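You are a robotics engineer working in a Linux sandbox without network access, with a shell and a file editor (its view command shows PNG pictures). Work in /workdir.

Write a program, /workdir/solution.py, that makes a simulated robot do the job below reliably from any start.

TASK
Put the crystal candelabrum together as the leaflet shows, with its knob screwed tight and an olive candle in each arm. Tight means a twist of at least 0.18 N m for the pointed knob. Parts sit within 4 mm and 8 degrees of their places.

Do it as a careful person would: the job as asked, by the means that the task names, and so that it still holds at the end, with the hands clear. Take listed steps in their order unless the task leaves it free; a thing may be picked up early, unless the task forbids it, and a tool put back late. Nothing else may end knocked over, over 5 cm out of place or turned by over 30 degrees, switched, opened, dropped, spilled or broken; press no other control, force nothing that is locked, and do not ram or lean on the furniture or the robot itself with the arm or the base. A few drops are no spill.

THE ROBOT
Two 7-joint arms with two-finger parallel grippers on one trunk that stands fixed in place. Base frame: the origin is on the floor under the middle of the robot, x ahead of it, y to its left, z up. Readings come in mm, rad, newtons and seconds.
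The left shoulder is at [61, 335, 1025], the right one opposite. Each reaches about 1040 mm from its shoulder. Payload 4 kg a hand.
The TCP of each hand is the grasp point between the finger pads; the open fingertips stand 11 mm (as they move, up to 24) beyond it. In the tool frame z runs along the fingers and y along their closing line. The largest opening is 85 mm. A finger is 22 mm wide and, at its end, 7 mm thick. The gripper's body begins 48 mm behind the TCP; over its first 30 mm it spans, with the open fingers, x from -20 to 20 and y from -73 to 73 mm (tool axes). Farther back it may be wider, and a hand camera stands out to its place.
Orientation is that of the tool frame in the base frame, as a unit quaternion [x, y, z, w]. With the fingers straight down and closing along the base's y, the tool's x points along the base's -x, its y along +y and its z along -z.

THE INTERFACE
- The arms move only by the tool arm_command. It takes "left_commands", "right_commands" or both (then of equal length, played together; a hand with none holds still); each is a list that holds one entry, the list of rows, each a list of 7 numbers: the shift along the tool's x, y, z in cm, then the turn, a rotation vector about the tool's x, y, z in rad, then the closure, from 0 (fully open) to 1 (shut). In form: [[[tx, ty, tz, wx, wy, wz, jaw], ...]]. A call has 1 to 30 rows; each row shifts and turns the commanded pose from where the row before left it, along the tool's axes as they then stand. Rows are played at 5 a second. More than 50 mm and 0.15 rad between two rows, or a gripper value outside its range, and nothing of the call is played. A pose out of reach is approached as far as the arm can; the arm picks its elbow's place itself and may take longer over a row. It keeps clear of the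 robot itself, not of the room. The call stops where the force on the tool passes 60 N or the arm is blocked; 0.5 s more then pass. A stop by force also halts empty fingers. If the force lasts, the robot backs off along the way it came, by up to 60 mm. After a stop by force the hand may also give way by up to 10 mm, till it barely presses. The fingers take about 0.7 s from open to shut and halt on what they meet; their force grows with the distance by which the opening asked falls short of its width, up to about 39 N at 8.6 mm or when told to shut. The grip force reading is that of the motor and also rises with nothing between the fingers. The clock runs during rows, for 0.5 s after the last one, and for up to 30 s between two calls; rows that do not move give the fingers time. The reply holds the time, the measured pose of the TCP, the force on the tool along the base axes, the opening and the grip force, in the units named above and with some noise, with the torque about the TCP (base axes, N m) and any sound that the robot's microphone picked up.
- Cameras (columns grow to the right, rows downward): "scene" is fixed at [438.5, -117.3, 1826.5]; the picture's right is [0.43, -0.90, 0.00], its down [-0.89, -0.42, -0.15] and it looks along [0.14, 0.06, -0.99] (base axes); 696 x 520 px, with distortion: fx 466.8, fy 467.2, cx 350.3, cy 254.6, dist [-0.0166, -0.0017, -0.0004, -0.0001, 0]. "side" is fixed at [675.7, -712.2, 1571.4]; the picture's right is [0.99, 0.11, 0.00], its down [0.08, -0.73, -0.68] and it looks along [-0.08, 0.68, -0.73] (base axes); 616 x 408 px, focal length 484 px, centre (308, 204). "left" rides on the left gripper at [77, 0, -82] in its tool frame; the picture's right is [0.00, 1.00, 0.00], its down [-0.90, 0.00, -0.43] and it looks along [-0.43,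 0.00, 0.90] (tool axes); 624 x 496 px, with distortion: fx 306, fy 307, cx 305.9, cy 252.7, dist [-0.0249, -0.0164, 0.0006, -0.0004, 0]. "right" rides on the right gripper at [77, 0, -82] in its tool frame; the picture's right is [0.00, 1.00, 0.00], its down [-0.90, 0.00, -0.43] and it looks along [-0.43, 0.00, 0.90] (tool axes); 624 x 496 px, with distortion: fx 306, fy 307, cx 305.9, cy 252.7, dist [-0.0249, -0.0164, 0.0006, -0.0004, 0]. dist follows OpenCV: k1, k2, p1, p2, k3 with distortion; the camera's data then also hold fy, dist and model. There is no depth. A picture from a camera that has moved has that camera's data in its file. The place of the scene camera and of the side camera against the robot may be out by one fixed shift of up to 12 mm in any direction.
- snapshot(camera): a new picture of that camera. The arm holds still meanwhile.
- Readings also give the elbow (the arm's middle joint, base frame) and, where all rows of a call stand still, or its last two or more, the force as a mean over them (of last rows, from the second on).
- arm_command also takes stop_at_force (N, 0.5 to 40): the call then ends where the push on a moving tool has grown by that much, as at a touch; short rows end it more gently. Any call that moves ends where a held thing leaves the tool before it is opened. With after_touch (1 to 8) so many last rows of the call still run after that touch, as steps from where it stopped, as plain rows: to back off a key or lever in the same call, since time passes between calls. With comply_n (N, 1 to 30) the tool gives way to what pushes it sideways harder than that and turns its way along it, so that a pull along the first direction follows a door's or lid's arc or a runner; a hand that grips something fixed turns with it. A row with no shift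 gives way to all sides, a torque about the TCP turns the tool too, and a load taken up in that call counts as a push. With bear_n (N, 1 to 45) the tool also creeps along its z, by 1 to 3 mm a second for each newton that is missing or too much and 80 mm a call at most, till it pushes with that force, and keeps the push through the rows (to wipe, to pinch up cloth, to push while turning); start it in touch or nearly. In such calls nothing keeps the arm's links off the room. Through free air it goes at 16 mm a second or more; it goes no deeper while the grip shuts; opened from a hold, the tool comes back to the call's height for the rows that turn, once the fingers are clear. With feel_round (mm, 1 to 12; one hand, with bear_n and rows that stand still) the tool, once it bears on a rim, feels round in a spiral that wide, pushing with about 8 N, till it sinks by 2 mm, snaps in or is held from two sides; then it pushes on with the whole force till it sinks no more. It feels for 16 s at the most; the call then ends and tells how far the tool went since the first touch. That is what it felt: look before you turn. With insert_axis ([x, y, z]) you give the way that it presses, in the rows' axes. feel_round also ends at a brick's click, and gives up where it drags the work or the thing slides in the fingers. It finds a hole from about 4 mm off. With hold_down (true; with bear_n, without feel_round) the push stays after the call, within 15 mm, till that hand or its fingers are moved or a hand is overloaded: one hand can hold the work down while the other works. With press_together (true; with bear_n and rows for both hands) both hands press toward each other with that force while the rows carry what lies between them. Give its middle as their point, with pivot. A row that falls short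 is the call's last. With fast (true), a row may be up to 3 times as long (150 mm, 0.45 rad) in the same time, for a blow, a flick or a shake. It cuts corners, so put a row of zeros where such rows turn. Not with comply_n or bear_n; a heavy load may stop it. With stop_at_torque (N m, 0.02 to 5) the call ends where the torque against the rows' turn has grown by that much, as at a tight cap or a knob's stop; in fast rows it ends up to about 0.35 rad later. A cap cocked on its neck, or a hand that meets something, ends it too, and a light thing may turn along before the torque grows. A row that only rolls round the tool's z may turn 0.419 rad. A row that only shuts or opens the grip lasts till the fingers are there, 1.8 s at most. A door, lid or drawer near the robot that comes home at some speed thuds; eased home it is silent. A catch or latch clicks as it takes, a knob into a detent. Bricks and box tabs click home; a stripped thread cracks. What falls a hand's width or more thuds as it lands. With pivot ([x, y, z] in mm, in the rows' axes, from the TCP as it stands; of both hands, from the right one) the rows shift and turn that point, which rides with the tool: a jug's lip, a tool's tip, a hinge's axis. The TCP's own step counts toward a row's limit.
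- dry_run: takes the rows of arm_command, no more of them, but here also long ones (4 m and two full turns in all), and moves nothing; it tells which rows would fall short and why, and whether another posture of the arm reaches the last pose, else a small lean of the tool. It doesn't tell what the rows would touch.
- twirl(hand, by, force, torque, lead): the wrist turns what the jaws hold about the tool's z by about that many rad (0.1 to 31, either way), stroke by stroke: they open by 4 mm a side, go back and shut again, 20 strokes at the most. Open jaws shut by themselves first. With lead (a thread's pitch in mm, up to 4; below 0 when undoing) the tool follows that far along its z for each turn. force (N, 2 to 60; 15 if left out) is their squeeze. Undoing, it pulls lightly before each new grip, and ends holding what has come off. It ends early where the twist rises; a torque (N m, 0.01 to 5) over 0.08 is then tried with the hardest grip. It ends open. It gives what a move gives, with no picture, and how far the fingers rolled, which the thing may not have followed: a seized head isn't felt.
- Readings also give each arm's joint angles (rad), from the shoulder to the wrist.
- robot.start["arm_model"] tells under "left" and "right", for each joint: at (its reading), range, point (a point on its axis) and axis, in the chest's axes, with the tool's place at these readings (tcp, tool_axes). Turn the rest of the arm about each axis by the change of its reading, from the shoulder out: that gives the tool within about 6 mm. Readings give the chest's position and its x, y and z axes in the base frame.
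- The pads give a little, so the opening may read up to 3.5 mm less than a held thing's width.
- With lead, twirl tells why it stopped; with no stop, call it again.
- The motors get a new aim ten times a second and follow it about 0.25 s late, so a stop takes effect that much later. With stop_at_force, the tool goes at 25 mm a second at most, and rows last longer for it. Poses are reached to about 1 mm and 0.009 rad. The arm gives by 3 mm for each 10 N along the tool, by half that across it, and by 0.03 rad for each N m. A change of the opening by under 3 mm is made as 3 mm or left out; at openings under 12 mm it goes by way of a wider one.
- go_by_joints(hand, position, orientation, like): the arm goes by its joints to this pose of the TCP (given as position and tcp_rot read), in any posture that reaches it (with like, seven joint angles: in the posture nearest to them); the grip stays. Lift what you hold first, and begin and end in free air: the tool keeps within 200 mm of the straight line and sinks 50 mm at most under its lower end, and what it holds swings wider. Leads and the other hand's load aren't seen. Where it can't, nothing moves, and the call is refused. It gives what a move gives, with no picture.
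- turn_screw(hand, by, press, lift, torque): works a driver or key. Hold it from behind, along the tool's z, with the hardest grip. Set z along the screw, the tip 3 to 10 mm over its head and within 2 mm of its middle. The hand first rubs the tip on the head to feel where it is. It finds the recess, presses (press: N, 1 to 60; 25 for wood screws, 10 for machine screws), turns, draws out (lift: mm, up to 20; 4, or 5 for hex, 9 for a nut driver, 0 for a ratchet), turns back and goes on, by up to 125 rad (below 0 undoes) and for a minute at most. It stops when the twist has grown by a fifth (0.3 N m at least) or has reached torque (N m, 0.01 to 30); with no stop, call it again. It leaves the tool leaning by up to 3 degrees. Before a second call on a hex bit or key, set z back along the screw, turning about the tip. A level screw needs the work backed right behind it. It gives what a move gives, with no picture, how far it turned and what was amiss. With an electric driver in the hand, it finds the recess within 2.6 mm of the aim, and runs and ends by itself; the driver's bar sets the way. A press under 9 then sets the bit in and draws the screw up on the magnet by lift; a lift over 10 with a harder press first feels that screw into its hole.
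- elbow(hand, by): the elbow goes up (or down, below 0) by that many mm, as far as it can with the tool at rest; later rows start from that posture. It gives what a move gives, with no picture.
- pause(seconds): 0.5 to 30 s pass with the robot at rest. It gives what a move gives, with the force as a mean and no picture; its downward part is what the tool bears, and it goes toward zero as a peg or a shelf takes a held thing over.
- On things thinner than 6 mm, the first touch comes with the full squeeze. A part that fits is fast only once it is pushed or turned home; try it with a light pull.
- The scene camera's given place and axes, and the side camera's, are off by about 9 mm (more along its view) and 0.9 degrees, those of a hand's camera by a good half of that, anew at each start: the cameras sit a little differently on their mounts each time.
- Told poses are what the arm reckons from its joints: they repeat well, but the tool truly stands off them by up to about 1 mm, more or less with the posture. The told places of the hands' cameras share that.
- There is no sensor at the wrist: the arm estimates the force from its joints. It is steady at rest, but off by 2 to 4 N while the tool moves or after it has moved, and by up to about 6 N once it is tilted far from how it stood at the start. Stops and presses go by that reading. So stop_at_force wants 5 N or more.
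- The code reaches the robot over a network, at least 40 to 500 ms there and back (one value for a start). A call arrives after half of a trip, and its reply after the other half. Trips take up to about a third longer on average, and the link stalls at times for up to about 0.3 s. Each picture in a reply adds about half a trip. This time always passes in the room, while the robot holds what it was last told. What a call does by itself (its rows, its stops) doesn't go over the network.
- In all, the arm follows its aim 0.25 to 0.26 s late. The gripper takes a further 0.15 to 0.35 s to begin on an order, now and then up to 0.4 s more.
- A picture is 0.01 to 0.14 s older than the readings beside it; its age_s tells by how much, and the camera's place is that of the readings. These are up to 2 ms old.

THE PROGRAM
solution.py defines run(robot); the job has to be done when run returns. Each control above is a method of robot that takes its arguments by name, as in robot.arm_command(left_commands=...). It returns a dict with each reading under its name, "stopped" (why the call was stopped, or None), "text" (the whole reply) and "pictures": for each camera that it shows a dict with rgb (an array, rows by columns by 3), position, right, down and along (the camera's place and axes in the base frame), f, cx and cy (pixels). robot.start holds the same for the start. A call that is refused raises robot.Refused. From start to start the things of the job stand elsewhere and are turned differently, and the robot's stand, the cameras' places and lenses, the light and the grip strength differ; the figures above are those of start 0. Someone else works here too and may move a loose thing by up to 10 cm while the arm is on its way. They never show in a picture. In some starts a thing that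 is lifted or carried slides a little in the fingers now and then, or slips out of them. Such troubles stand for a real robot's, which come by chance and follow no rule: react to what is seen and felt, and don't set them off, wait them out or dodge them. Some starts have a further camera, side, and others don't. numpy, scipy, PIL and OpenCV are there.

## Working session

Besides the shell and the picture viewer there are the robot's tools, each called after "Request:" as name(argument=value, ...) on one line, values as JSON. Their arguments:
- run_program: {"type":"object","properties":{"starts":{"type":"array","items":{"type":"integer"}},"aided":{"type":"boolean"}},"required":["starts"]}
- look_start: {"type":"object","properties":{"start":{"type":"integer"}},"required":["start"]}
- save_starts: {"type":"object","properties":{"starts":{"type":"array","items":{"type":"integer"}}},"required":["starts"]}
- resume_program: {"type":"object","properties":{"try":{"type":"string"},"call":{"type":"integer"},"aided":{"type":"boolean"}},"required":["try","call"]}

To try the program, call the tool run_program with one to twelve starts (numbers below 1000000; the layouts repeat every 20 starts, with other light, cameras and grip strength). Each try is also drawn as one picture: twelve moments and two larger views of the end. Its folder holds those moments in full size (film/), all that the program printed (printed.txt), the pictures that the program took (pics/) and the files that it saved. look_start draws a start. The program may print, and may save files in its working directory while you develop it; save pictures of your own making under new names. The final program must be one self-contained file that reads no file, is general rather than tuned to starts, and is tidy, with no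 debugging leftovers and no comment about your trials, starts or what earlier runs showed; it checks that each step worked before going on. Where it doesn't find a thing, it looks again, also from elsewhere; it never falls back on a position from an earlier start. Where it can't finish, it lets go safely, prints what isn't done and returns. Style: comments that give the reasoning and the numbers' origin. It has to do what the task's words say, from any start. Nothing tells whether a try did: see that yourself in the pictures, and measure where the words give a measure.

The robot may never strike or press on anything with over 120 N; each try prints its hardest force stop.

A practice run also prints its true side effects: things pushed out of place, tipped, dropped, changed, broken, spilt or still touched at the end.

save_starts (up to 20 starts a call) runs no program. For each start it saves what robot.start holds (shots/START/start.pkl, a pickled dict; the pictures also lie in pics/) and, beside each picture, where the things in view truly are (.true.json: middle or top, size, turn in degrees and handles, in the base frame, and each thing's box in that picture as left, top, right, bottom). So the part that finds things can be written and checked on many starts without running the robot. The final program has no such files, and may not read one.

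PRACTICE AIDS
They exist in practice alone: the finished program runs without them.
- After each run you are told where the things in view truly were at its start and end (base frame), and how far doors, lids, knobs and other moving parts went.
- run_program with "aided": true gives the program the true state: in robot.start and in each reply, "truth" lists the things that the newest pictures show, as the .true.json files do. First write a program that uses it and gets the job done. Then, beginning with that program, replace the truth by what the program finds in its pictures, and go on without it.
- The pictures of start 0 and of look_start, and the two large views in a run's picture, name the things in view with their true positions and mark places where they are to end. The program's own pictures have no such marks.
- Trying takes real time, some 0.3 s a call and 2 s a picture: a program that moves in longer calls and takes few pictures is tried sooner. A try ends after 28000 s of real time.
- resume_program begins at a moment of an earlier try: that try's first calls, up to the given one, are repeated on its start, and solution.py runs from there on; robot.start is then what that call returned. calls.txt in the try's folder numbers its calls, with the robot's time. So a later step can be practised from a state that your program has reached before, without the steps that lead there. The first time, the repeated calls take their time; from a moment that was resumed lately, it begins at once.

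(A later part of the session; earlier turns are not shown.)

```bash
cd /workdir; cat src/c_hand.py src/d_find.py
```

```text
# ---------------------------------------------------------------- moving a hand

DOWN = np.diag([-1.0, 1.0, -1.0, 1.0])
WRIST = 309.5  # from the TCP back to the middle of the wrist, in the arm's model
REACH = 722.0  # from the shoulder to the middle of the wrist: 735 mm with the elbow straight


class Mishap(Exception):
    """A step went wrong in a way that a new look and another attempt may mend."""


def tool_pose(xyz, yaw, tilt=0.0, lean=0.0):
    """Fingers down. At yaw 0 the camera is on the robot's side; a positive tilt raises it."""
    return pose(xyz, yaw, tilt, lean) @ DOWN


def tool_angles(T):
    """Yaw, tilt and lean of a pose of the tool."""
    return np.degrees([np.arctan2(-T[1, 0], -T[0, 0]), np.arcsin(np.clip(T[2, 0], -1, 1)),
                       np.arctan2(T[2, 1], -T[2, 2])])


class Hand:
    def __init__(self, robot, side):
        self.robot, self.side, self.sign = robot, side, 1 if side == "left" else -1
        self.shoulder = np.add(robot.start["chest position"], (61, 335 * self.sign, 0))
        self.offset = np.zeros(3)  # makes both arms' readings agree at the base; they differ by a millimetre or two
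        self.read(robot.start)
        self.asked_gap = FULL_GAP
        self.mount = self.told_mount = inverse(self.at) @ camera_pose(robot.start["pictures"][side])
        self.calibrated = False

    def read(self, reply):
        def own(name):
            return reply[f"{self.side}_{name}"]

        self.at = pose(own("position") + self.offset)
        self.at[:3, :3] = Rotation.from_quat(own("tcp_rot")).as_matrix()
        self.gap = own("finger_gap")
        # The last joint turns by less than a full circle, so its reading tells which way round the hand is wound.
        forearm = heading(self.at[:3, 3] - WRIST * self.at[:3, 2] - own("elbow"))
        self.winding = forearm + self.sign * (180 - np.degrees(own("joint angles")[6]))
        return reply["stopped"]

    def look(self):
        view = View(self, self.robot.snapshot(camera=self.side)["pictures"][self.side])
        self.at = view.tool.copy()  # the camera's axes are told more finely than the tool's
        return view

    def extension(self, T):
        return np.linalg.norm(T[:3, 3] - WRIST * T[:3, 2] - self.shoulder)

    def mid_yaw(self, T):
        """The yaw at which the last joint is in the middle of its range, near this pose."""
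        return heading(T[:3, 3] - WRIST * T[:3, 2] - self.shoulder) + self.sign * 175

    def angles(self, T):
        """Yaw, tilt and lean, with the yaw counted the way that the last joint can get there."""
        yaw, tilt, lean = tool_angles(T)
        middle = self.winding if T is self.at else self.mid_yaw(T)
        return np.array([middle + wrap(yaw - middle), tilt, lean])

    def strain(self, T):
        """0 for a pose that is easy to take, more near the arm's limits, and infinite beyond them."""
        reach, twist = self.extension(T), abs(self.angles(T)[0] - self.mid_yaw(T))
        if reach > REACH or twist > 155:
            return np.inf
        across = -self.sign * T[1, 3]  # far over on the other side it comes near the parked hand
        return 3 * (ramp(reach, REACH - 35, REACH) + ramp(twist, 125, 155) + ramp(across, 100, 220))

    def eased(self, T):
        """The pose, leaning toward the shoulder as far as it takes to keep the wrist within reach."""
        axis = np.cross(UP, self.shoulder - T[:3, 3])
        nudge = about(T[:3, 3], step([0, 0, 0, *0.5 * axis / np.linalg.norm(axis)]))
        for _ in range(30):
            if self.extension(T) < REACH + 4:
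                break
            T = nudge @ T
        return T

    def between(self, start, end, stride, turn=8.0):
        """Poses that lead from start to end in steps of about so many mm and degrees."""
        a, b = (np.r_[T[:3, 3], self.angles(T)] for T in (start, end))
        if abs(wrap(b[3] - a[3])) < 10:  # a small correction never goes the long way round
            b[3] = a[3] + wrap(b[3] - a[3])
        count = int(np.ceil(max(np.linalg.norm(b[:3] - a[:3]) / stride, np.linalg.norm(b[3:] - a[3:]) / turn, 1)))
        return [self.eased(tool_pose(q[:3], *q[3:])) for q in np.linspace(a, b, count + 1)[1:]]

    def rows(self, poses, longest=1.0):
        """Rows from the first of these poses through the others. A row may be 50 mm and 0.15 rad long."""
        rows, closure = [], float(np.clip(1 - self.asked_gap / FULL_GAP, 0, 1))
        for change in (inverse(a) @ b for a, b in zip(poses, poses[1:])):
            shift, turn = change[:3, 3], Rotation.from_matrix(change[:3, :3]).as_rotvec()
            count = 1 + int(max(np.linalg.norm(shift) / 49, np.linalg.norm(turn) / 0.148) / longest)
            for k in range(count):
                turned_shift = Rotation.from_rotvec(-turn * k / count).apply(shift)
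                rows.append([*(np.r_[turned_shift / 10, turn] / count).tolist(), closure])
        return rows

    def play(self, poses, start=None, **options):
        """Goes through the poses; returns why the robot stopped on the way, if it did.

        Rows count from the robot's last aim. Reckoning them from the pose as read makes up for any lag; but while the
        hand presses on something, that would double the force, and the last aim has to be given as `start`."""
        rows = self.rows([self.at if start is None else start] + poses)
        for i in range(0, len(rows), 30):
            stopped = self.read(self.robot.arm_command(**{f"{self.side}_commands": [rows[i:i + 30]]}, **options))
            if stopped:
                return stopped
        return None

    def move(self, *corners, stride=45.0):
        """Goes through free air by way of these poses. A row of rest at each keeps the arm from cutting the corner."""
        for _ in range(2):
            poses = []
            for start, end in zip((self.at, *corners), corners):
                poses += self.between(start, end, stride)
                poses.append(poses[-1])
            stopped = self.play(poses + poses[-1:])
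            error = inverse(poses[-1]) @ self.at
            distance = np.linalg.norm(error[:3, 3])
            if not stopped and distance < 5 and np.trace(error[:3, :3]) > 2.995:  # 4 degrees
                return
            if stopped or distance > 30:
                break
            corners = corners[-1:]
        raise Mishap(stopped or f"the {self.side} hand fell short of its aim by {distance:.0f} mm")

    def can_pass(self, corners):
        poses = [T for a, b in zip((self.at, *corners), corners) for T in self.between(a, b, 200, 50)]
        rows = self.rows([self.at] + poses, longest=np.inf)[:30]
        return "short" not in self.robot.dry_run(**{f"{self.side}_commands": [rows]})["text"]

    def push(self, poses, force, start=None):
        """Goes through the poses; tells whether a touch with this force ended the way."""
        stopped = self.play(poses, start, stop_at_force=force)
        if stopped and "left the tool" in stopped:
            raise Mishap(stopped)
        return bool(stopped)

    def feel(self, axis):
        """Presses along the axis and feels round for the way in."""
        self.play([self.at] * 2, bear_n=8, feel_round=3, insert_axis=(axis @ self.at[:3, :3]).tolist())

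    def set_gap(self, gap):
        self.asked_gap = gap
        self.play([self.at])
        self.play([self.at])

    def holds(self, grip):
        return self.asked_gap == 0 and abs(self.gap - grip.width) < 3.5


# ---------------------------------------------------------------- finding things

CELL = 3.0  # mm, of the grids on which things are searched
USUAL_FILL = {BRASS: 0.55, OLIVE: 0.43, GLASS: 0.28}  # what a part's pattern scores on the part itself
LEVELS = np.arange(3.0, 125, 7)  # heights over the mat at which colours are collected


@dataclass(eq=False)
class Thing:
    kind: Kind
    at: np.ndarray
    score: float = 1.0  # how clearly it was seen; 1 is usual

    @property
    def middle(self):
        return apply(self.at, self.kind.shape.middle)

    @property
    def solid(self):
        return self.kind.shape, self.at

    @property
    def on_stand(self):
        return self.kind.stand is BLOCK and self.at[2, 2] > 0.8


def colour_grid(views, points):
    """The colours at these points in space, averaged over the pictures that show them."""
    total, seen = 0, 0
    for view in views:
        uv = view.project(points)
        total = total + np.concatenate([sample(view.colours[..., :3], uv), sample(view.colours[..., 3:], uv)], -1)
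        seen = seen + sample(view.free, uv)
    return total / np.maximum(seen, min(2, len(views)))[..., None]


def turned(pattern, yaw):
    middle = (len(pattern) - 1) / 2
    return cv2.warpAffine(pattern, cv2.getRotationMatrix2D((middle, middle), yaw, 1), pattern.shape)


def correlate(layers, patterns, yaw):
    return sum(cv2.filter2D(layer, -1, turned(pattern, yaw), borderType=cv2.BORDER_CONSTANT)
               for layer, pattern in zip(layers, patterns))


def find_base(views):
    """The rough pose of the base: a brass disc on a pale square on blue, at the height where all pictures agree."""
    xs, ys, offsets = np.arange(350, 1000, 5.0), np.arange(-550, 550, 5.0), np.arange(-100, 101, 5.0)
    cells = lattice(offsets, offsets)
    radius, side = np.linalg.norm(cells, axis=2), abs(cells).max(axis=2)
    patterns = [(m / m.sum() / 3).astype(np.float32) for m in (radius < 44, (radius > 47) & (side < 55),
                                                               (side > 57) & (side < 70))]
    best = 0.6, None  # the leaflet's drawings and the like reach 0.45
    for z in np.arange(600, 950, 5.0):
        colours = colour_grid(views, lattice(xs, ys, [z])[:, :, 0])
        for yaw in range(-45, 45, 10):
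            score = correlate([colours[..., c] for c in (BRASS, PALE, BLUE)], patterns, yaw)
            i, j = np.unravel_index(score.argmax(), score.shape)
            if score[i, j] > best[0]:
                best = score[i, j], pose((xs[i], ys[j], z - 18), yaw)
    return best[1]


@cache
def patterns_of(kind, rest):
    """For each of LEVELS that the part reaches: plus where it is, minus in a shell round it."""
    T = kind.rest(rest)
    corners = apply(T, kind.shape.corners)
    cells = np.ceil((np.linalg.norm(corners[:, :2], axis=1).max() + 10) / CELL)
    offsets = np.arange(-cells, cells + 1) * CELL
    points = lattice(offsets, offsets, LEVELS[LEVELS < corners[:, 2].max() + 1])
    depth = kind.shape.depth(apply(inverse(T), points.reshape(-1, 3))).reshape(points.shape[:3])
    inside, shell = depth > -2, (depth < -4) & (depth > -10)
    if kind is RING:  # only its rim shows
        radius = np.linalg.norm(points[..., :2], axis=-1)
        inside, shell = abs(radius - 21) < 4.5, abs(radius - 31) < 3.5
    inside, shell = (m / np.maximum(m.sum(axis=(0, 1)), 8) for m in (inside, shell))  # thin levels count as well
    return (inside / inside.sum() - shell / shell.sum()).astype(np.float32).transpose(2, 0, 1)


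def edge_scores(views, shape, T, behind=(), shifts=np.zeros((1, 3))):
    """How well the pictures show the shape's edges when it stands at T plus each of these small shifts."""
    total, count = np.zeros(len(shifts)), 0
    middle = apply(T, shape.middle)
    for view in views:
        _, uv, normals, weight = view.edges(shape, inverse(view.camera) @ T, behind)
        moves = view.project(middle + shifts) - view.project(middle)
        if len(uv):
            total += view.edge_match(uv + moves[:, None], normals, shape.colour) @ weight
            count += weight.sum()
    return total / max(count, 30)


def refine(views, shape, T, spread, frame, behind=()):
    """The pose near T at which the shape fits the pictures. It may shift along and turn about the frame's axes."""
    def moved(x):
        return frame @ step(x) @ inverse(frame) @ T

    items = [(v, shape, lambda x, to=inverse(v.camera): to @ moved(x), behind, True) for v in views]
    return moved(fit_edges(items, spread, (4, 3, 2, 2)))


def locate(views, shape, T, within, turn, spread, behind=()):
    """The shape's pose and edge score in the pictures, looked for within so many mm and degrees of T."""
    offsets = np.arange(-within, within + 0.1, 1.5)
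    shifts = lattice(offsets, offsets, [0.0]).reshape(-1, 3)
    best = -np.inf, T
    for yaw in np.linspace(-turn, turn, 1 + 2 * int(np.ceil(turn / 5))):
        trial = about(apply(T, shape.middle), pose(yaw=yaw)) @ T
        scores = edge_scores(views, shape, trial, behind, shifts)
        if scores.max() > best[0]:
            best = scores.max(), shifted(trial, shifts[scores.argmax()])
    T = refine(views, shape, best[1], spread, pose(T[:3, 3]), behind)
    return T, edge_scores(views, shape, T, behind)[0]


def locate_loose(views, kind, T, behind=(), within=6):
    """A loose part near T. One that lies on its side may rest on something, and a candle may lean in its block."""
    fallen = T[2, 2] < 0.8
    lean = 2.0 if fallen or kind is CANDLE else 0.0
    turn = 8 if fallen or kind.period > 45 else 0 if kind is CANDLE else kind.period / 2
    at, score = locate(views, kind.shape, T, within, turn, [2, 2, 2 * fallen, lean, lean, 3 * bool(turn)], behind)
    return Thing(kind, at, score / kind.sharpness)


def calibrate(hand, views, base):
    """Fits the camera's mount and the base's pose together to pictures of the base from several sides.

    The told mount is off by up to 13 mm and 1 degree. A second round adds the finger pads, in the pictures where
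    the light falls on their sides; that ties the camera to the fingertips within about 0.3 mm."""
    for reaches in ((16, 12, 8, 5, 3), (8, 5, 3, 2, 2)):
        def mount(x, start=hand.mount):
            return start @ step(x[:6])

        def standing(x, start=base):
            return start @ step([*x[6:9], 0, 0, x[9]])

        items = [(v, BASE, lambda x, v=v: inverse(v.tool @ mount(x)) @ standing(x), (), True) for v in views]
        if hand.calibrated:
            items += [(v, PadSides(v.gap), lambda x: inverse(mount(x)), (), False)
                      for v in views if tool_angles(v.tool)[1] > 15]
        x = fit_edges(items, [5, 5, 8, 1, 1, 1, 10, 10, 10, 5], reaches)
        hand.mount, base, hand.calibrated = mount(x), standing(x), True
        for view in views:
            view.forget()
    if edge_scores(views, BASE, base)[0] < 0.55:  # a good fit scores 0.8
        raise Mishap(f"the {hand.side} camera's pictures of the base do not agree")
    return base


def find_mat(views, base):
    """The outline of the blue mat on which the base stands."""
    offsets = np.arange(-600, 600, 5.0)
    cells = lattice(base[0, 3] + offsets, base[1, 3] + offsets, [base[2, 3]])[:, :, 0]
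    labels, _ = ndimage.label(colour_grid(views, cells)[..., BLUE] > 0.45)
    near = labels[(np.linalg.norm(cells - base[:3, 3], axis=2) < 130) & (labels > 0)]
    points = cells[labels == np.bincount(near).argmax()][:, :2]
    return points[ConvexHull(points).vertices]


def closest(views, point, count):
    """The nearest pictures that show this point."""
    showing = [v for v in views if sample(v.free, v.project(point)[None])[0] > 0.5]
    return sorted(showing, key=lambda v: np.linalg.norm(v.camera[:3, 3] - point))[:count]


def overlap(shape, T, others):
    """Whether a good part of the shape lies inside the others, given as (shape, pose)."""
    points = apply(T, shape.filling)
    inside = np.zeros(len(points), bool)
    for other, at in others:
        if np.linalg.norm(at[:2, 3] - T[:2, 3]) < 200:
            inside |= other.depth(apply(inverse(at), points)) > -1
    return inside.mean() > 0.2


class Search:
    """Looks for loose parts in an area of the table, given as a convex outline."""

    def __init__(self, views, outline, level):
        self.views, self.level = views, level
        low, high = outline.min(axis=0), outline.max(axis=0)
        self.xs, self.ys = (np.arange(a - 60, b + 60, CELL) for a, b in zip(low, high))
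        self.grid = colour_grid(views, lattice(self.xs, self.ys, level + LEVELS))
        self.area = np.zeros(self.grid.shape[:2], np.uint8)
        cv2.fillConvexPoly(self.area, ((outline - low + 60) / CELL)[:, ::-1].round().astype(np.int32), 1)

    def candidates(self, kind, rest, count):
        """Poses at which the part's colour fills its shape best."""
        T = kind.rest(rest)
        yaws = np.arange(0, 360 if rest else kind.period if kind.period > 45 else 1, 10)
        if rest and kind in (LARGE_BEAD, SMALL_BEAD):  # either end may be the top: take the one nearer to the robot
            yaws = np.arange(90, 270, 10)
        layers = np.ascontiguousarray(self.grid[..., kind.colour].transpose(2, 0, 1))
        scores = np.array([correlate(layers, patterns_of(kind, rest), yaw) for yaw in yaws])
        best = scores.max(axis=0) * self.area
        peaks = np.argwhere((best == cv2.dilate(best, disc(4))) & (best > 0.08))
        for i, j in sorted(peaks, key=lambda p: -best[tuple(p)])[:count]:
            yield best[i, j], pose((self.xs[i], self.ys[j], self.level), yaws[scores[:, i, j].argmax()]) @ T

    def find(self, wanted, taken, stands, fallen):
        """Loose parts, as many of each kind as wanted at most, and the stands: those known and any more.

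        The best matches are taken first, and no other may overlap them or what is taken already. Parts on stands
        come before the rest, so that their wooden blocks are not mistaken for brass."""
        found, stands = [], list(stands)
        for kind in (k for k in wanted if wanted[k]):
            others = taken if kind.stand is BLOCK else taken + stands
            for rest in range(1 + len(kind.fallen) * fallen):
                trials = [c for c in self.candidates(kind, rest, 30) if not overlap(kind.shape, c[1], others)]
                for filled, T in trials[:wanted[kind] + 5]:
                    views = closest(self.views, apply(T, kind.shape.middle), 4)
                    if len(views) > 1:  # one picture alone doesn't tell how far away a thing is
                        found.append(locate_loose(views, kind, T))
                        found[-1].score *= filled / USUAL_FILL[kind.colour]
        things = []
        for thing in sorted(found, key=lambda t: (not (t.on_stand and t.score > 0.7), -t.score)):
            others = taken + [t.solid for t in things] + ([] if thing.on_stand else stands)
            if (thing.score > 0.45 and sum(t.kind is thing.kind for t in things) < wanted[thing.kind]
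                    and not overlap(*thing.solid, others)):
                things.append(thing)
                stand, T = thing.kind.stand, pose((*thing.at[:2, 3], self.level))
                if stand and thing.at[2, 2] > 0.8 and not overlap(stand, T, stands):
                    if stand is BLOCK:
                        T = locate(closest(self.views, T[:3, 3], 4), BLOCK, T, 0, 45, [0.5, 0.5, 0, 0, 0, 3],
                                   [thing.solid])[0]
                    stands.append((stand, T))
        return things, stands
```

```bash
cd /workdir; cat src/e_plan.py src/f_bench.py
```

```text
# ---------------------------------------------------------------- planning

HOVER = 25.0  # mm between a carried part and what it goes onto, till a picture has shown whether it has slid


class Relief:
    """A map of how high things stand on the table. The hand comes and goes from straight above, so this is all that
    it needs to keep clear of them."""

    CORNER, PITCH, SIZE = np.array([200.0, -700.0]), 2.0, (500, 700)

    def __init__(self, solids, level, mat):
        heights = np.zeros(self.SIZE, np.float32)
        pieces = [apply(at, solid) for shape, at in solids for solid in shape.solids]
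        for piece in sorted(pieces, key=lambda p: p[:, 2].max()):
            cv2.fillConvexPoly(heights, cv2.convexHull(self.cells(piece)[:, ::-1].copy()), piece[:, 2].max() - level)
        # The leaflet leans back from just behind the mat.
        behind = self.CORNER[0] + self.PITCH * np.arange(self.SIZE[0]) - mat[:, 0].max() - 15
        heights = np.maximum(heights, np.clip(2.5 * behind, 0, 350)[:, None].astype(np.float32))
        self.widened = {margin: level + cv2.dilate(heights + (heights > 0) * np.float32(min(margin / 2, 5)),
                                                   disc(margin / self.PITCH)) for margin in (2, 8, 14, 22)}

    def cells(self, points):
        cells = ((points[:, :2] - self.CORNER) / self.PITCH).round().astype(np.int32)
        return np.clip(cells, 0, np.array(self.SIZE, np.int32) - 1)

    def lift(self, points, margin):
        """How far the points would have to rise to be clear of everything, with this margin to the sides."""
        return (self.widened[margin][tuple(self.cells(points).T)] - points[:, 2]).max()

    def crowding(self, T, grip):
        """0 where the hand has room to open and shut for the grip, more where it is tight, infinite where it hits."""
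        points = apply(T, np.vstack([gripper_points(grip.opening), gripper_points(grip.width)]))
        return next((cost for margin, cost in ((14, 0), (8, 1.5), (2, 6)) if self.lift(points, margin) < -0.5), np.inf)

    def route(self, hand, start, end, load=None):
        """The corners of a way up, across and down. The load is given as points in the tool's axes."""
        points = np.vstack([gripper_points(FULL_GAP)[::2], gripper_points(CANDLE.grip.width)[::2]]
                           + ([] if load is None else [load]))
        height = max(T[2, 3] + self.lift(apply(T, points), 22) for T in [start] + hand.between(start, end, 20, 12))
        height += 10 if load is None else 22  # a load may slide down in the fingers
        return [shifted(T, (height - T[2, 3]) * UP) for T in (start, end) if T[2, 3] < height - 3] + [end]


def closing(grip, yaw, tilt):
    """The tool's pose in the part's axes, with the TCP on the grip's point."""
    return pose(grip.point, 90, roll=90 * grip.endwise) @ tool_pose((0, 0, 0), yaw, tilt)


def grasp_of(at, grip, yaw, tilt, ground):
    """The tool's pose in the axes of a part at `at`: the part 12 mm beyond the TCP, near the end of the pads, but with
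    the fingertips no lower than the grip allows and 1.5 mm over the ground at least."""
    tips = np.vstack([box((-11, 11), (-g / 2 - 7.5, g / 2 + 7.5), [fingertip(g)]) for g in (grip.width, grip.opening)])
    grasp = closing(grip, yaw, tilt) @ pose((grip.aside, 0, -12))
    grasp = shifted(grasp, UP * max(0, grip.floor - apply(grasp, tips)[:, 2].min()))
    return shifted(grasp, at[2, :3] * max(0, ground + 1.5 - apply(at @ grasp, tips)[:, 2].min()))


def is_upright(T):
    """Whether the fingers point downward, within 52 degrees, and stand side by side, within 25."""
    return T[2, 2] < -0.61 and abs(T[2, 1]) < 0.42


@dataclass(eq=False)
class Plan:
    hand: Hand
    thing: Thing
    grip: Grip
    grasp: np.ndarray  # the tool's pose in the part's axes
    turn: np.ndarray  # which of its like-looking turns the part gets at its place

    @property
    def pick(self):
        return self.thing.at @ self.grasp


def plans(bench, things, seat, fitting=True):
    """Ways to bring one of the things to the seat, the easiest first. If it is not for fitting, the seat is on the mat.

    Each is a hand, a pair of the part's faces, a tilt about the closing line, and a turn by some periods."""
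    kind = things[0].kind
    grips = [kind.grip] + ([] if fitting else kind.spare_grips)
    rise, turns = (kind.travel + HOVER, every(kind.period)) if fitting else (HOVER, [0])
    queue, order = [], itertools.count()
    relief = bench.relief(things[0] if len(things) == 1 else None)

    @cache
    def cost_at_seat(hand, grip, yaw, tilt):
        T = seat @ grasp_of(seat, grip, yaw, tilt, bench.level)
        cost = hand.strain(T) + hand.strain(shifted(T, rise * UP)) if is_upright(T) else np.inf
        if cost == np.inf:
            return cost
        lean = tool_angles(T)[1]
        if fitting and kind is CANDLE and lean > 22:  # the camera would see the candle end-on
            cost += 30
        if fitting and kind is KNOB and abs(lean) > 1:  # it would have to be taken anew for screwing
            cost += 6
        return cost + ((lean - kind.tilt) / 10) ** 2 + relief.crowding(T, grip)

    for thing, grip in itertools.product(things, grips):
        for yaw, tilt in itertools.product(grip.flats, np.arange(-180, 180, 5)):
            if not is_upright(thing.at @ closing(grip, yaw, tilt)):
                continue
            grasp = grasp_of(thing.at, grip, yaw, tilt, bench.level)
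            pick = thing.at @ grasp
            for hand in bench.hands:
                cost = (hand.strain(pick) + hand.strain(shifted(pick, 100 * UP)) + 2 * (hand is not bench.busy)
                        + 10 * abs(pick[2, 1]) + 3 * (grip is not kind.grip) + abs(grip.aside) / 2)
                for turn in turns if cost < np.inf else ():
                    total = cost + cost_at_seat(hand, grip, (yaw + turn) % 360, tilt)
                    if total < np.inf:
                        plan = Plan(hand, thing, grip, grasp, pose(yaw=turn))
                        yaws = [hand.angles(T)[0] for T in (hand.at, pick, seat @ plan.turn @ grasp)]
                        heapq.heappush(queue, (total + np.abs(np.diff(yaws)).sum() / 150, next(order), False, plan))
    crowding = {}
    while queue:
        cost, _, complete, plan = heapq.heappop(queue)
        if complete:
            yield plan
            continue
        if id(plan.grasp) not in crowding:
            crowding[id(plan.grasp)] = bench.relief(plan.thing).crowding(plan.pick, plan.grip)
        if crowding[id(plan.grasp)] < np.inf:
            heapq.heappush(queue, (cost + crowding[id(plan.grasp)], next(order), True, plan))


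# ---------------------------------------------------------------- what is where

# Poses for looking, for the left hand; the right hand's mirror them. x, y, z, yaw, tilt.
FIRST_LOOKS = ((520, 200, 1060, 180, 30), (560, 130, 1100, 150, 45), (480, 340, 1060, 200, 20))  # from the robot
ROUND_BASE = ((15, 210, 255, 270, -20), (0, 150, 215, 225, 0), (85, 250, 255, 160, 25), (-5, 200, 255, 90, 25))
# From the middle of the mat's near edge. Together these show every spot of the hand's half three times or more.
OVER_MAT = ((-20, 110, 255, 170, 25), (-20, 300, 255, 185, 25), (150, 320, 245, 200, 10), (140, 150, 245, 165, 12))
VARIATIONS = ((0, 0, 0, 0, 0), (-25, 45, 15, 20, 0), (25, -35, -10, -20, 5), (-10, 15, 50, 0, -5))  # for further looks
PARKED = (400, 400, 1060, 100, 10)


def mirrored(hand, x, y, z, yaw, tilt):
    return tool_pose((x, hand.sign * y, z), hand.sign * yaw, tilt)


class Bench:
    """The two hands, and what they know of the things on the table."""

    def __init__(self, robot):
        self.hands = [Hand(robot, "right"), Hand(robot, "left")]
        self.busy = None  # the hand that is over the table
        self.base = self.mat = self.level = None
        self.loose, self.placed, self.stands, self.views = [], [], [], []
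        self.variations = itertools.cycle(VARIATIONS)
        self.reliefs = {}

    def solids(self, without=None):
        return [(BASE, self.base)] + self.stands + [t.solid for t in self.loose + self.placed if t is not without]

    def relief(self, without=None):
        solids = self.solids(without)
        key = b"".join(at.tobytes() for _, at in solids)
        if key not in self.reliefs:
            self.reliefs = dict(list(self.reliefs.items())[-6:]) | {key: Relief(solids, self.level, self.mat)}
        return self.reliefs[key]

    def travel(self, hand, to, load=None):
        hand.move(*([to] if self.mat is None else self.relief().route(hand, hand.at, to, load)))

    def use(self, hand):
        """Gets the other hand out of this one's way."""
        for other in self.hands:
            parked = mirrored(other, *PARKED)
            if other is not hand and np.linalg.norm(other.at[:3, 3] - parked[:3, 3]) > 20:
                self.travel(other, parked)
        self.busy = hand

    def look_from(self, hand, places, variation, origin):
        """Pictures from those of the places that the hand can get to."""
        self.use(hand)
        hand.asked_gap, views = FULL_GAP, []
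        poses = [shifted(mirrored(hand, *np.add(place, variation)), origin) for place in places]
        first, last, now = (hand.angles(T)[0] for T in (poses[0], poses[-1], hand.at))
        for T in poses[::1 if abs(first - now) < abs(last - now) else -1]:
            if self.mat is not None:
                T = shifted(T, UP * max(0, self.relief().lift(apply(T, gripper_points(FULL_GAP)), 22) + 12))
            way = [T] if self.mat is None else self.relief().route(hand, hand.at, T)
            if hand.can_pass(way):
                hand.move(*way)
                views.append(hand.look())
        return views

    def explore(self):
        """Finds the base, calibrates both cameras on it, and finds the mat and the parts."""
        for place in FIRST_LOOKS:
            for hand in self.hands:
                hand.move(mirrored(hand, *place))
                self.views.append(hand.look())
            self.base = find_base(self.views[-4:])
            if self.base is not None:
                break
        else:
            raise Mishap("the base is nowhere to be seen")
        seen = []
        for hand in self.hands:
            for variation in VARIATIONS:
                self.views += self.look_from(hand, ROUND_BASE, variation, self.base[:3, 3])
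                try:
                    seen.append(calibrate(hand, [v for v in self.views if v.hand is hand], self.base))
                    break
                except Mishap:
                    hand.mount, hand.calibrated = hand.told_mount, False
                    if variation == VARIATIONS[-1]:
                        raise
        yaws = [heading(T[:, 0]) for T in seen]
        self.base = pose((seen[0][:3, 3] + seen[1][:3, 3]) / 2, yaws[0] + wrap(yaws[1] - yaws[0], 90) / 2)
        for hand, T in zip(self.hands, seen):
            hand.offset = self.base[:3, 3] - T[:3, 3]
            hand.at = shifted(hand.at, hand.offset)
        for view in self.views:
            view.tool = shifted(view.tool, view.hand.offset)
        self.level, self.mat = self.base[2, 3], find_mat(self.views, self.base)
        self.take_stock(fallen=False)
        if any(self.missing(kind) for kind in KINDS):
            self.survey()

    def missing(self, kind):
        return kind.count - sum(t.kind is kind for t in self.loose + self.placed)

    def take_stock(self, fallen):
        """Keeps the loose parts that still show where they were, and searches the mat for all others."""
        seen = [locate_loose(closest(self.views, t.middle, 4), t.kind, t.at, self.solids(t)) for t in self.loose]
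        self.loose = [thing for thing in seen if thing.score > 0.7]
        found, self.stands = Search(self.views, self.mat, self.level).find(
            {kind: self.missing(kind) for kind in KINDS},
            [(BASE, self.base)] + [t.solid for t in self.placed + self.loose], self.stands, fallen)
        self.loose += found

    def survey(self):
        """Looks at the whole mat again, from other places than the last time."""
        variation, origin = next(self.variations), (self.mat[:, 0].min(), self.base[1, 3], self.level)
        hands = sorted(self.hands, key=lambda hand: hand is not self.busy)
        self.views = [view for hand in hands for view in self.look_from(hand, OVER_MAT, variation, origin)]
        self.take_stock(fallen=True)
```

```bash
cd /workdir; cat src/g_job.py
```

```text
# ---------------------------------------------------------------- moving one part

@dataclass(eq=False)
class Guide:
    """What the camera sees of a place: the base, the hub or a cup."""
    shape: Shape
    at: np.ndarray
    play: float  # mm by which it may stand off
    twist: float = 0.0  # and degrees


@dataclass(eq=False)
class Slot:
    kind: Kind
    guide: Guide
    offset: np.ndarray  # the seated part's pose in the guide's axes

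    @property
    def seat(self):
        return self.guide.at @ self.offset


class Carry:
    """One part on its way from the table to its place."""

    ATTEMPTS = 8

    def __init__(self, bench, plan):
        self.bench, self.plan = bench, plan
        self.hand, self.thing, self.kind, self.grip = plan.hand, plan.thing, plan.thing.kind, plan.grip
        self.held = inverse(plan.grasp)  # the part's pose in the tool's axes
        self.taken_at = None  # the tool's pose as the fingers closed
        self.clearest = 0.0  # the best edge score that the part has had in the fingers

    @property
    def part(self):
        return self.hand.at @ self.held

    @property
    def load(self):
        return apply(self.held, self.kind.shape.points)

    @property
    def slid(self):
        """How much lower the part is thought to hang than when it was taken."""
        return (self.hand.at @ inverse(self.plan.grasp) - self.part)[2, 3]

    @property
    def away(self):
        """The level direction from the camera to the part."""
        return pose(yaw=tool_angles(self.hand.at)[0])[:3, 0]

    def tool_over(self, seat, height):
        return seat @ pose((0, 0, height)) @ self.plan.turn @ inverse(self.held)

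    def over_thing(self):
        """Where the hand stops for a last look, with the fingers still clear of the part."""
        top = apply(self.thing.at, self.kind.shape.corners)[:, 2].max()
        return shifted(self.plan.pick, UP * max(50, top + 35 - self.plan.pick[2, 3]))

    def is_possible(self, seat):
        """Asks the robot whether the arm can go the whole way."""
        hand, relief, pick = self.hand, self.bench.relief(self.thing), self.plan.pick
        self.bench.use(hand)
        return hand.can_pass(self.bench.relief().route(hand, hand.at, self.over_thing()) + [pick]
                             + relief.route(hand, pick, self.tool_over(seat, -4), self.load))

    def take(self):
        hand, thing, kind, grip = self.hand, self.thing, self.kind, self.grip
        hand.asked_gap = grip.opening
        self.bench.travel(hand, self.over_thing())
        view, others = hand.look(), self.bench.solids(thing)
        seen = locate_loose([view], kind, thing.at, others)
        if seen.score < 0.85:  # it may have been nudged, so that only some of its edges fit
            seen = max(seen, locate_loose([view], kind, thing.at, others, within=24), key=lambda t: t.score)
        if seen.score < 0.55 or np.linalg.norm(seen.middle - thing.middle) > 8:
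            self.bench.loose.remove(thing)
            raise Mishap(f"the {kind.name} is not where it was")
        thing.at = seen.at
        pick = self.plan.pick
        if hand.push(hand.between(hand.at, pick, 5), 15) and hand.at[2, 3] > pick[2, 3] + 3:
            raise Mishap(f"the fingers met something on their way to the {kind.name}")
        self.taken_at = hand.at
        hand.set_gap(0)
        if not hand.holds(grip):
            raise Mishap(f"the fingers closed to {hand.gap} mm, which is not the {kind.name}")
        # The pads centre the part between them and square it; along them it stays as it was seen.
        off = apply(inverse(self.taken_at) @ thing.at, grip.point) - apply(self.held, grip.point)
        self.held = shifted(self.held, off * (1, 0, 1))
        self.bench.loose.remove(thing)
        hand.move(shifted(hand.at, 24 * UP), stride=8)  # gently off its pin or out of its block

    def sight_part(self, view):
        """Measures how the part sits in the fingers, and returns how well it shows there.

        It may have slid down or pitched between the pads; but the picture has to speak for that, the more clearly
        the larger it is. A slide of under 8 mm looks just like a shift along the pads, and is left to the touch."""
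        if not self.hand.holds(self.grip):
            raise Mishap(f"the {self.kind.name} is no longer in the fingers")
        shape = self.kind.shape
        frame = pose(apply(self.part, self.grip.point), tool_angles(self.hand.at)[0])
        along = np.arange(-2, 2.1, 0.5)[:, None] * frame[:3, 0]

        def tried(slide, pitch):
            T = frame @ pose((0, 0, -slide), pitch=pitch) @ inverse(frame) @ self.part
            merit = edge_scores([view], shape, T, shifts=along) - 0.03 * np.linalg.norm(along, axis=1)
            return merit.max() - 0.15 * bool(slide) - 0.03 * abs(pitch), shifted(T, along[merit.argmax()])

        slide = pitch = 0
        for _ in range(2):
            slide = max({0, *np.arange(8, HOVER, 2), -self.slid * (self.slid > 3)}, key=lambda s: tried(s, pitch)[0])
            pitch = max(range(-4, 5), key=lambda p: tried(slide, p)[0])
        spread = [0.5, 0.3, 1.0 if slide else 0.3, 0.3, 1.0, 0.6]
        self.held = inverse(self.hand.at) @ refine([view], shape, tried(slide, pitch)[1], spread, frame)
        return edge_scores([view], shape, self.part)[0]

    def sight_guide(self, view, guide):
        """Measures where the guide stands. Taken from the same picture as the part, both share the camera's errors."""
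        behind = [t.solid for t in self.bench.placed if not overlap(guide.shape, guide.at, [t.solid])]
        at, score = locate([view], guide.shape, guide.at, guide.play, guide.twist, [1, 1, 0, 0, 0, guide.twist / 2],
                           behind + [(self.kind.shape, self.part)])
        if score > 0.25:
            guide.at = at

    def height_over(self, seat):
        return apply(inverse(seat), self.part[:3, 3])[2]

    def approach(self, T):
        """Comes down to this pose of the tool; tells whether it got there without a touch.

        The joints lag by about 0.5 mm. So it goes in steps, all the same way and each from the pose as read, and the
        last only shifts the tool, so that the part's underside is right even if the tool's turn is not quite."""
        hand = self.hand

        def error():
            return (T @ self.held - self.part)[:3, 3]

        for _ in range(2):
            for above in (8, 3, 0):
                aim = shifted(T, above * UP) if above else shifted(hand.at, error())
                if hand.push(hand.between(hand.at, aim, 4 if above < 8 else 6) + [aim], 10):
                    return False
            if np.linalg.norm(error()[:2]) < 0.45:
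                break
        return True

    def lower(self, seat, force, end):
        """Slides the part down toward its seat till it touches; slowly where a touch is likely."""
        mouth, height, poses = self.kind.travel, self.height_over(seat), [self.hand.at]
        while height > end:
            stride = 1.0 if height > mouth - 3 else 2.0 if height < 9 else 5.0
            height -= stride
            poses.append(shifted(poses[-1], -stride * seat[:3, 2]))
        return len(poses) > 1 and self.hand.push(poses[1:], force)

    def settle(self, seat):
        """Lowers the part as far as it goes. A stop well inside may be mere friction, and gets a firmer push.

        The arm gives by about a millimetre for each newton, so the way has to end far below the seat."""
        for force in (6, 6, 10):
            self.lower(seat, force, end=-14)
            if not 2.5 < self.height_over(seat) < self.kind.travel - 6:
                return

    def is_in(self, seat):
        """Whether the part has stopped at its seat, or at least well inside even if it has not slid at all."""
        height = self.height_over(seat)
        return self.hand.holds(self.grip) and -8 < height < max(3, min(0.6 * self.kind.travel, 15) - self.slid)

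    def lookout(self, seat, attempt):
        """Where the hand stops to look at the part and its place. Rings and candles stop beside their cup, as they
        would hide its mouth. Each new attempt has another background, lest an edge in it mislead twice."""
        T = self.tool_over(seat, self.kind.travel + HOVER)
        T = shifted(T, {RING: 32, CANDLE: 16}.get(self.kind, 0) * pose(yaw=tool_angles(T)[0])[:3, 0])
        T = shifted(T, 12 * (attempt > 0) * pose(yaw=tool_angles(T)[0] + 40 + 100 * attempt)[:3, 0])
        points = np.vstack([gripper_points(self.grip.width), self.load])
        return shifted(T, UP * max(0, self.bench.relief().lift(apply(T, points), 2) + 15))

    def aim(self, seat, attempt):
        """Twice the seat itself. After that the sighting is evidently off, and the attempts go round it."""
        return seat if attempt < 2 else shifted(seat, 1.3 * self.kind.room * pose(yaw=137.5 * attempt)[:3, 0])

    def enter(self, slot, attempt):
        seat = self.aim(slot.seat, attempt)
        if self.approach(self.tool_over(seat, self.kind.travel + 3)):
            self.settle(seat)
            # Feeling round suits the firm stem only: it drags loose arms along, and twists rings in the fingers.
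            if slot.guide.shape is BASE and self.height_over(seat) > 3 and (attempt or self.kind is KNOB):
                self.hand.feel(-seat[:3, 2])
                if self.height_over(seat) > 3:
                    self.settle(seat)

    def insert(self, slot):
        hand, kind = self.hand, self.kind
        self.bench.travel(hand, self.lookout(slot.seat, 0), self.load)
        for attempt in range(self.ATTEMPTS):
            view = hand.look()
            clarity = self.sight_part(view)
            self.clearest = max(clarity, self.clearest)
            if clarity < 0.5 * self.clearest:
                raise Mishap(f"the {kind.name} has twisted in the fingers")
            self.sight_guide(view, slot.guide)
            self.enter(slot, attempt)
            if self.is_in(slot.seat):
                return
            early = self.height_over(slot.seat) - kind.travel
            if early > 2:  # it has touched too soon, so it hangs that much lower than it seemed to
                self.held = inverse(hand.at) @ shifted(self.part, -min(early, 15) * UP)
            hand.move(shifted(hand.at, (kind.travel + 8 - self.height_over(slot.seat)) * slot.seat[:3, 2]),
                      self.lookout(slot.seat, attempt + 1), stride=10)
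        raise Mishap(f"the {kind.name} does not go into its place")

    def let_go(self):
        self.hand.set_gap(self.grip.opening)
        top = apply(self.part, self.kind.shape.corners)[:, 2].max()
        self.hand.move(shifted(self.hand.at, UP * max(50, top + 35 - self.hand.at[2, 3])), stride=20)

    def lay_down(self, T):
        """Sets the part down on the table, with the tool at about this pose."""
        self.bench.travel(self.hand, shifted(T, (30 + self.slid) * UP), self.load)
        self.hand.push(self.hand.between(self.hand.at, shifted(T, -4 * UP), 2), 6)
        self.thing.at = self.part
        self.bench.loose.append(self.thing)
        self.let_go()


class LeaningCarry(Carry):
    """For a part with under half a millimetre of room, which is finer than the arm moves. It goes in as by hand:
    leaning, so that the low edge of its foot dips into the mouth, slides up to the wall, and is straightened there."""

    LEAN = 8.0  # degrees; it would wedge at about 15

    def leaning(self, seat, toward, ahead, height, lean):
        """The tool's pose with the foot so far from the middle of the mouth and so high over it."""
        T = shifted(self.tool_over(seat, self.kind.travel + height), ahead * toward)
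        return about(apply(T, self.held[:3, 3]), step([0, 0, 0, *lean * np.cross(UP, toward)])) @ T

    def lean_in(self, seat, toward, sweep):
        """The foot sweeps from so many mm before the middle of the mouth to as many beyond it."""
        mouth, lean = self.kind.travel, self.LEAN
        if not self.approach(self.leaning(seat, toward, -sweep, 3, lean)):
            return
        self.lower(seat, 5, end=mouth - 10)
        touch = self.height_over(seat) - mouth
        self.hand.push([self.leaning(seat, toward, sweep * s, touch - 2 - 0.5 * s, lean)
                        for s in (-1, -0.6, -0.2, 0.2, 0.6, 1, 1)], 8)
        self.hand.push([self.leaning(seat, toward, sweep * s, touch - 6 + 3.5 * s, lean * s)
                        for s in (0.85, 0.7, 0.55, 0.4, 0.2, 0, 0)], 8)
        if self.height_over(seat) < mouth + touch - 3.5:
            self.settle(seat)


class CandleCarry(LeaningCarry):
    def enter(self, slot, attempt):
        if attempt % 4 == 0:  # the cup gives way a little, so a straight push mostly does
            super().enter(slot, attempt)
        else:
            self.lean_in(self.aim(slot.seat, attempt - 1), self.away, 1.2)


class ArmCarry(LeaningCarry):
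    def enter(self, slot, attempt):
        """An outer corner of the tenon leads, which keeps the arm's head off the small bead."""
        seat = self.aim(slot.seat, attempt)
        corners = [seat[:3, :3] @ (0.6, side, 0) for side in (-0.8, 0.8)]
        self.lean_in(seat, min(corners, key=lambda c: self.hand.extension(self.leaning(seat, c, 0, 0, self.LEAN))), 2.2)

    def is_in(self, seat):
        """Held so far from its tenon, an arm can swing aside instead of stopping the hand; a picture tells."""
        if not super().is_in(seat):
            return False
        shifts = lattice(*[(-1.5, 0, 1.5)] * 3).reshape(-1, 3)
        behind = [t.solid for t in self.bench.placed]
        return edge_scores([self.hand.look()], ARM.shape, self.part, behind, shifts).max() > 0.65 * self.clearest


# ---------------------------------------------------------------- the job

class Job:
    def __init__(self, robot):
        self.robot, self.bench = robot, Bench(robot)
        self.carry = None

    def choose(self, things, seat, fitting=True):
        for plan in itertools.islice(plans(self.bench, things, seat, fitting), 40):
            carry = {ARM: ArmCarry, CANDLE: CandleCarry}.get(plan.thing.kind, Carry)(self.bench, plan)
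            if carry.is_possible(seat):
                return carry
        return None

    def open_places(self, thing, seat):
        """Poses of rest on the open mat, nearest first, in which the part is easy to take for its seat."""
        bench, kind, relief = self.bench, thing.kind, self.bench.relief(thing)
        rest = kind.rest(np.argmax([T[2, :3] @ thing.at[2, :3] for T in (kind.laid, *kind.fallen)]))
        spots = lattice(*[np.arange(a + 50, b - 49, 35) for a, b in zip(bench.mat.min(0), bench.mat.max(0))])
        for spot in sorted(spots.reshape(-1, 2), key=lambda p: np.linalg.norm(p - thing.middle[:2])):
            for yaw in range(0, 360, 45):
                at = pose((*spot, bench.level), yaw) @ rest
                outline = apply(at, kind.shape.points) * (1, 1, 0) + (bench.level + 1) * UP
                if at[0, 2] < 0.1 and relief.lift(outline, 22) < 0:  # the hand will lean toward the part's top
                    plan = next(plans(bench, [Thing(kind, at)], seat), None)
                    if plan and relief.crowding(plan.pick, plan.grip) + plan.hand.strain(plan.pick) < 1:
                        yield at

    def rearrange(self, things, seat):
        """Moves a part that can't be taken as it lies to a place where it can."""
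        for thing in things:
            if not thing.on_stand and any(plans(self.bench, [thing], thing.at, fitting=False)):
                for at in itertools.islice(self.open_places(thing, seat), 25):
                    self.carry = self.choose([thing], at, fitting=False)
                    if self.carry:
                        self.carry.take()
                        self.carry.lay_down(at @ inverse(self.carry.held))
                        return

    def bring(self, slot):
        """Takes the handiest part of the slot's kind and seats it there."""
        things = [t for t in self.bench.loose if t.kind is slot.kind]
        if not things:
            raise Mishap(f"no loose {slot.kind.name} is to be seen")
        self.carry = self.choose(things, slot.seat)
        if not self.carry:
            self.rearrange(things, slot.seat)
            self.carry = self.choose(things, slot.seat)
        if not self.carry:
            raise Mishap(f"no {slot.kind.name} can be taken as it lies")
        self.carry.take()
        self.carry.insert(slot)

    def rescue(self):
        """After a mishap: a part that is still held goes back, and the hand opens and rises."""
        carry, hand = self.carry, self.bench.busy
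        self.carry = None
        if carry and hand.holds(carry.grip):
            try:
                return carry.lay_down(carry.taken_at)
            except Mishap as mishap:
                print("while putting it back:", mishap)
        if hand.asked_gap == 0:
            hand.set_gap(min(hand.gap + 25, FULL_GAP))
        hand.play(hand.between(hand.at, shifted(hand.at, 60 * UP), 15))

    def shows(self, views, thing):
        """Whether the pictures show this part within 3 mm of where it belongs."""
        kind, behind = thing.kind, self.bench.solids(thing)
        turn = kind.period / 2 if kind in (KNOB, RING) else 0
        at, score = locate(views, kind.shape, thing.at, 3, turn, [1, 1, 0, 0, 0, 1], behind)
        return score > 0.45 * kind.sharpness and np.linalg.norm(at[:3, 3] - thing.at[:3, 3]) < 3.5

    def tighten(self, knob):
        """Screws the knob down till it turns no further under a twist well over the 0.18 N m asked for."""
        bench, hand, grip = self.bench, self.bench.busy, KNOB.grip
        if not hand.holds(grip) or hand.at[2, 2] > -0.999:  # twirling needs the fingers straight over it
            hand.set_gap(grip.opening)
            grasps = [knob.at @ grasp_of(knob.at, grip, yaw, 0, bench.level) for yaw in grip.flats]
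            grasp = min(grasps, key=lambda T: abs(hand.angles(T)[0] - hand.mid_yaw(T)))
            bench.travel(hand, shifted(grasp, 50 * UP))
            hand.push(hand.between(hand.at, grasp, 4), 10)
        for call in range(10):
            # The thread takes three calls. If there is still no end after five, the pads may be slipping at 0.3 N m.
            reply = self.robot.twirl(hand=hand.side, by=31, force=20, torque=0.3 if call < 5 else 0.22, lead=1.0)
            if "torque asked" in (hand.read(reply) or "") and abs(reply["fingers rolled"]) < 0.3:
                knob.at = pose((*knob.at[:2, 3], bench.level + 146), tool_angles(hand.at)[0] + grip.flats[0])
                return
        raise Mishap("the knob does not get tight")

    def fill(self, slot):
        """Puts a part into the slot, and returns it."""
        bench, kind, seated = self.bench, slot.kind, None
        for attempt in range(6):
            try:
                if attempt:
                    bench.survey()
                    # A part that is nowhere else may have dropped into its place.
                    thing = seated or Thing(kind, slot.seat)
                    if bench.missing(kind) and (seated or self.shows(closest(bench.views, thing.middle, 4), thing)):
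                        bench.placed.append(thing)
                        if kind is KNOB:
                            self.tighten(thing)
                        return thing
                seated = None
                self.bring(slot)
                carry, self.carry = self.carry, None
                sag = pose(pitch=2 * (kind is ARM))  # by the play of its tenon
                thing = seated = Thing(kind, slot.seat @ carry.plan.turn @ sag)
                if kind is KNOB:
                    self.tighten(thing)
                carry.let_go()
                if not self.shows([carry.hand.look()], thing):
                    raise Mishap(f"the {kind.name} does not show in its place")
                bench.placed.append(thing)
                return thing
            except (Mishap, self.robot.Refused) as mishap:
                print(f"{kind.name}: {mishap}")
                self.rescue()
        raise Mishap(f"gave up on the {kind.name}")

    def fill_all(self, slots):
        """Fills like slots. The one farthest out comes first, while there is most choice of parts and most room."""
        parts = np.mean([t.middle for t in self.bench.loose if t.kind is slots[0].kind] or [np.zeros(3)], axis=0)
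        slots = sorted(slots, key=lambda s: 2 * s.seat[0, 3] + np.linalg.norm(s.seat[:3, 3] - parts), reverse=True)
        return [self.fill(slot) for slot in slots]

    def build(self):
        self.bench.explore()
        base = Guide(BASE, self.bench.base, play=0)
        # The heights follow from the dome's top and the parts' lengths; the knob first sits 6 mm higher, on its thread.
        stack = {kind: self.fill(Slot(kind, base, pose((0, 0, height))))
                 for kind, height in ((LARGE_BEAD, 36), (HUB, 88), (SMALL_BEAD, 110), (KNOB, 152))}
        hub = Guide(HUB.shape, stack[HUB].at, play=1.5, twist=4)
        arms = self.fill_all([Slot(ARM, hub, pose(yaw=yaw) @ pose((SLOT_RADIUS, 0, 22 - ARM.travel)))
                              for yaw in (0, 90, 180, 270)])
        cups = [Guide(CUP, arm.at @ pose((CUP_RADIUS, 0, 0)), play=4.5) for arm in arms]
        self.fill_all([Slot(RING, cup, pose((0, 0, FLANGE))) for cup in cups])
        self.fill_all([Slot(CANDLE, cup, pose((0, 0, CUP_FLOOR))) for cup in cups])


def run(robot):
    job = Job(robot)
    try:
        job.build()
        print("done: the candelabrum is together")
    except (Mishap, robot.Refused) as mishap:
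        left = {kind.name: kind.count - sum(t.kind is kind for t in job.bench.placed) for kind in KINDS}
        print(f"stopped: {mishap}; not in place:", ", ".join(f"{n} {name}" for name, n in left.items() if n))
    try:
        job.bench.use(None)
    except (Mishap, robot.Refused) as mishap:
        print("while parking the hands:", mishap)
```

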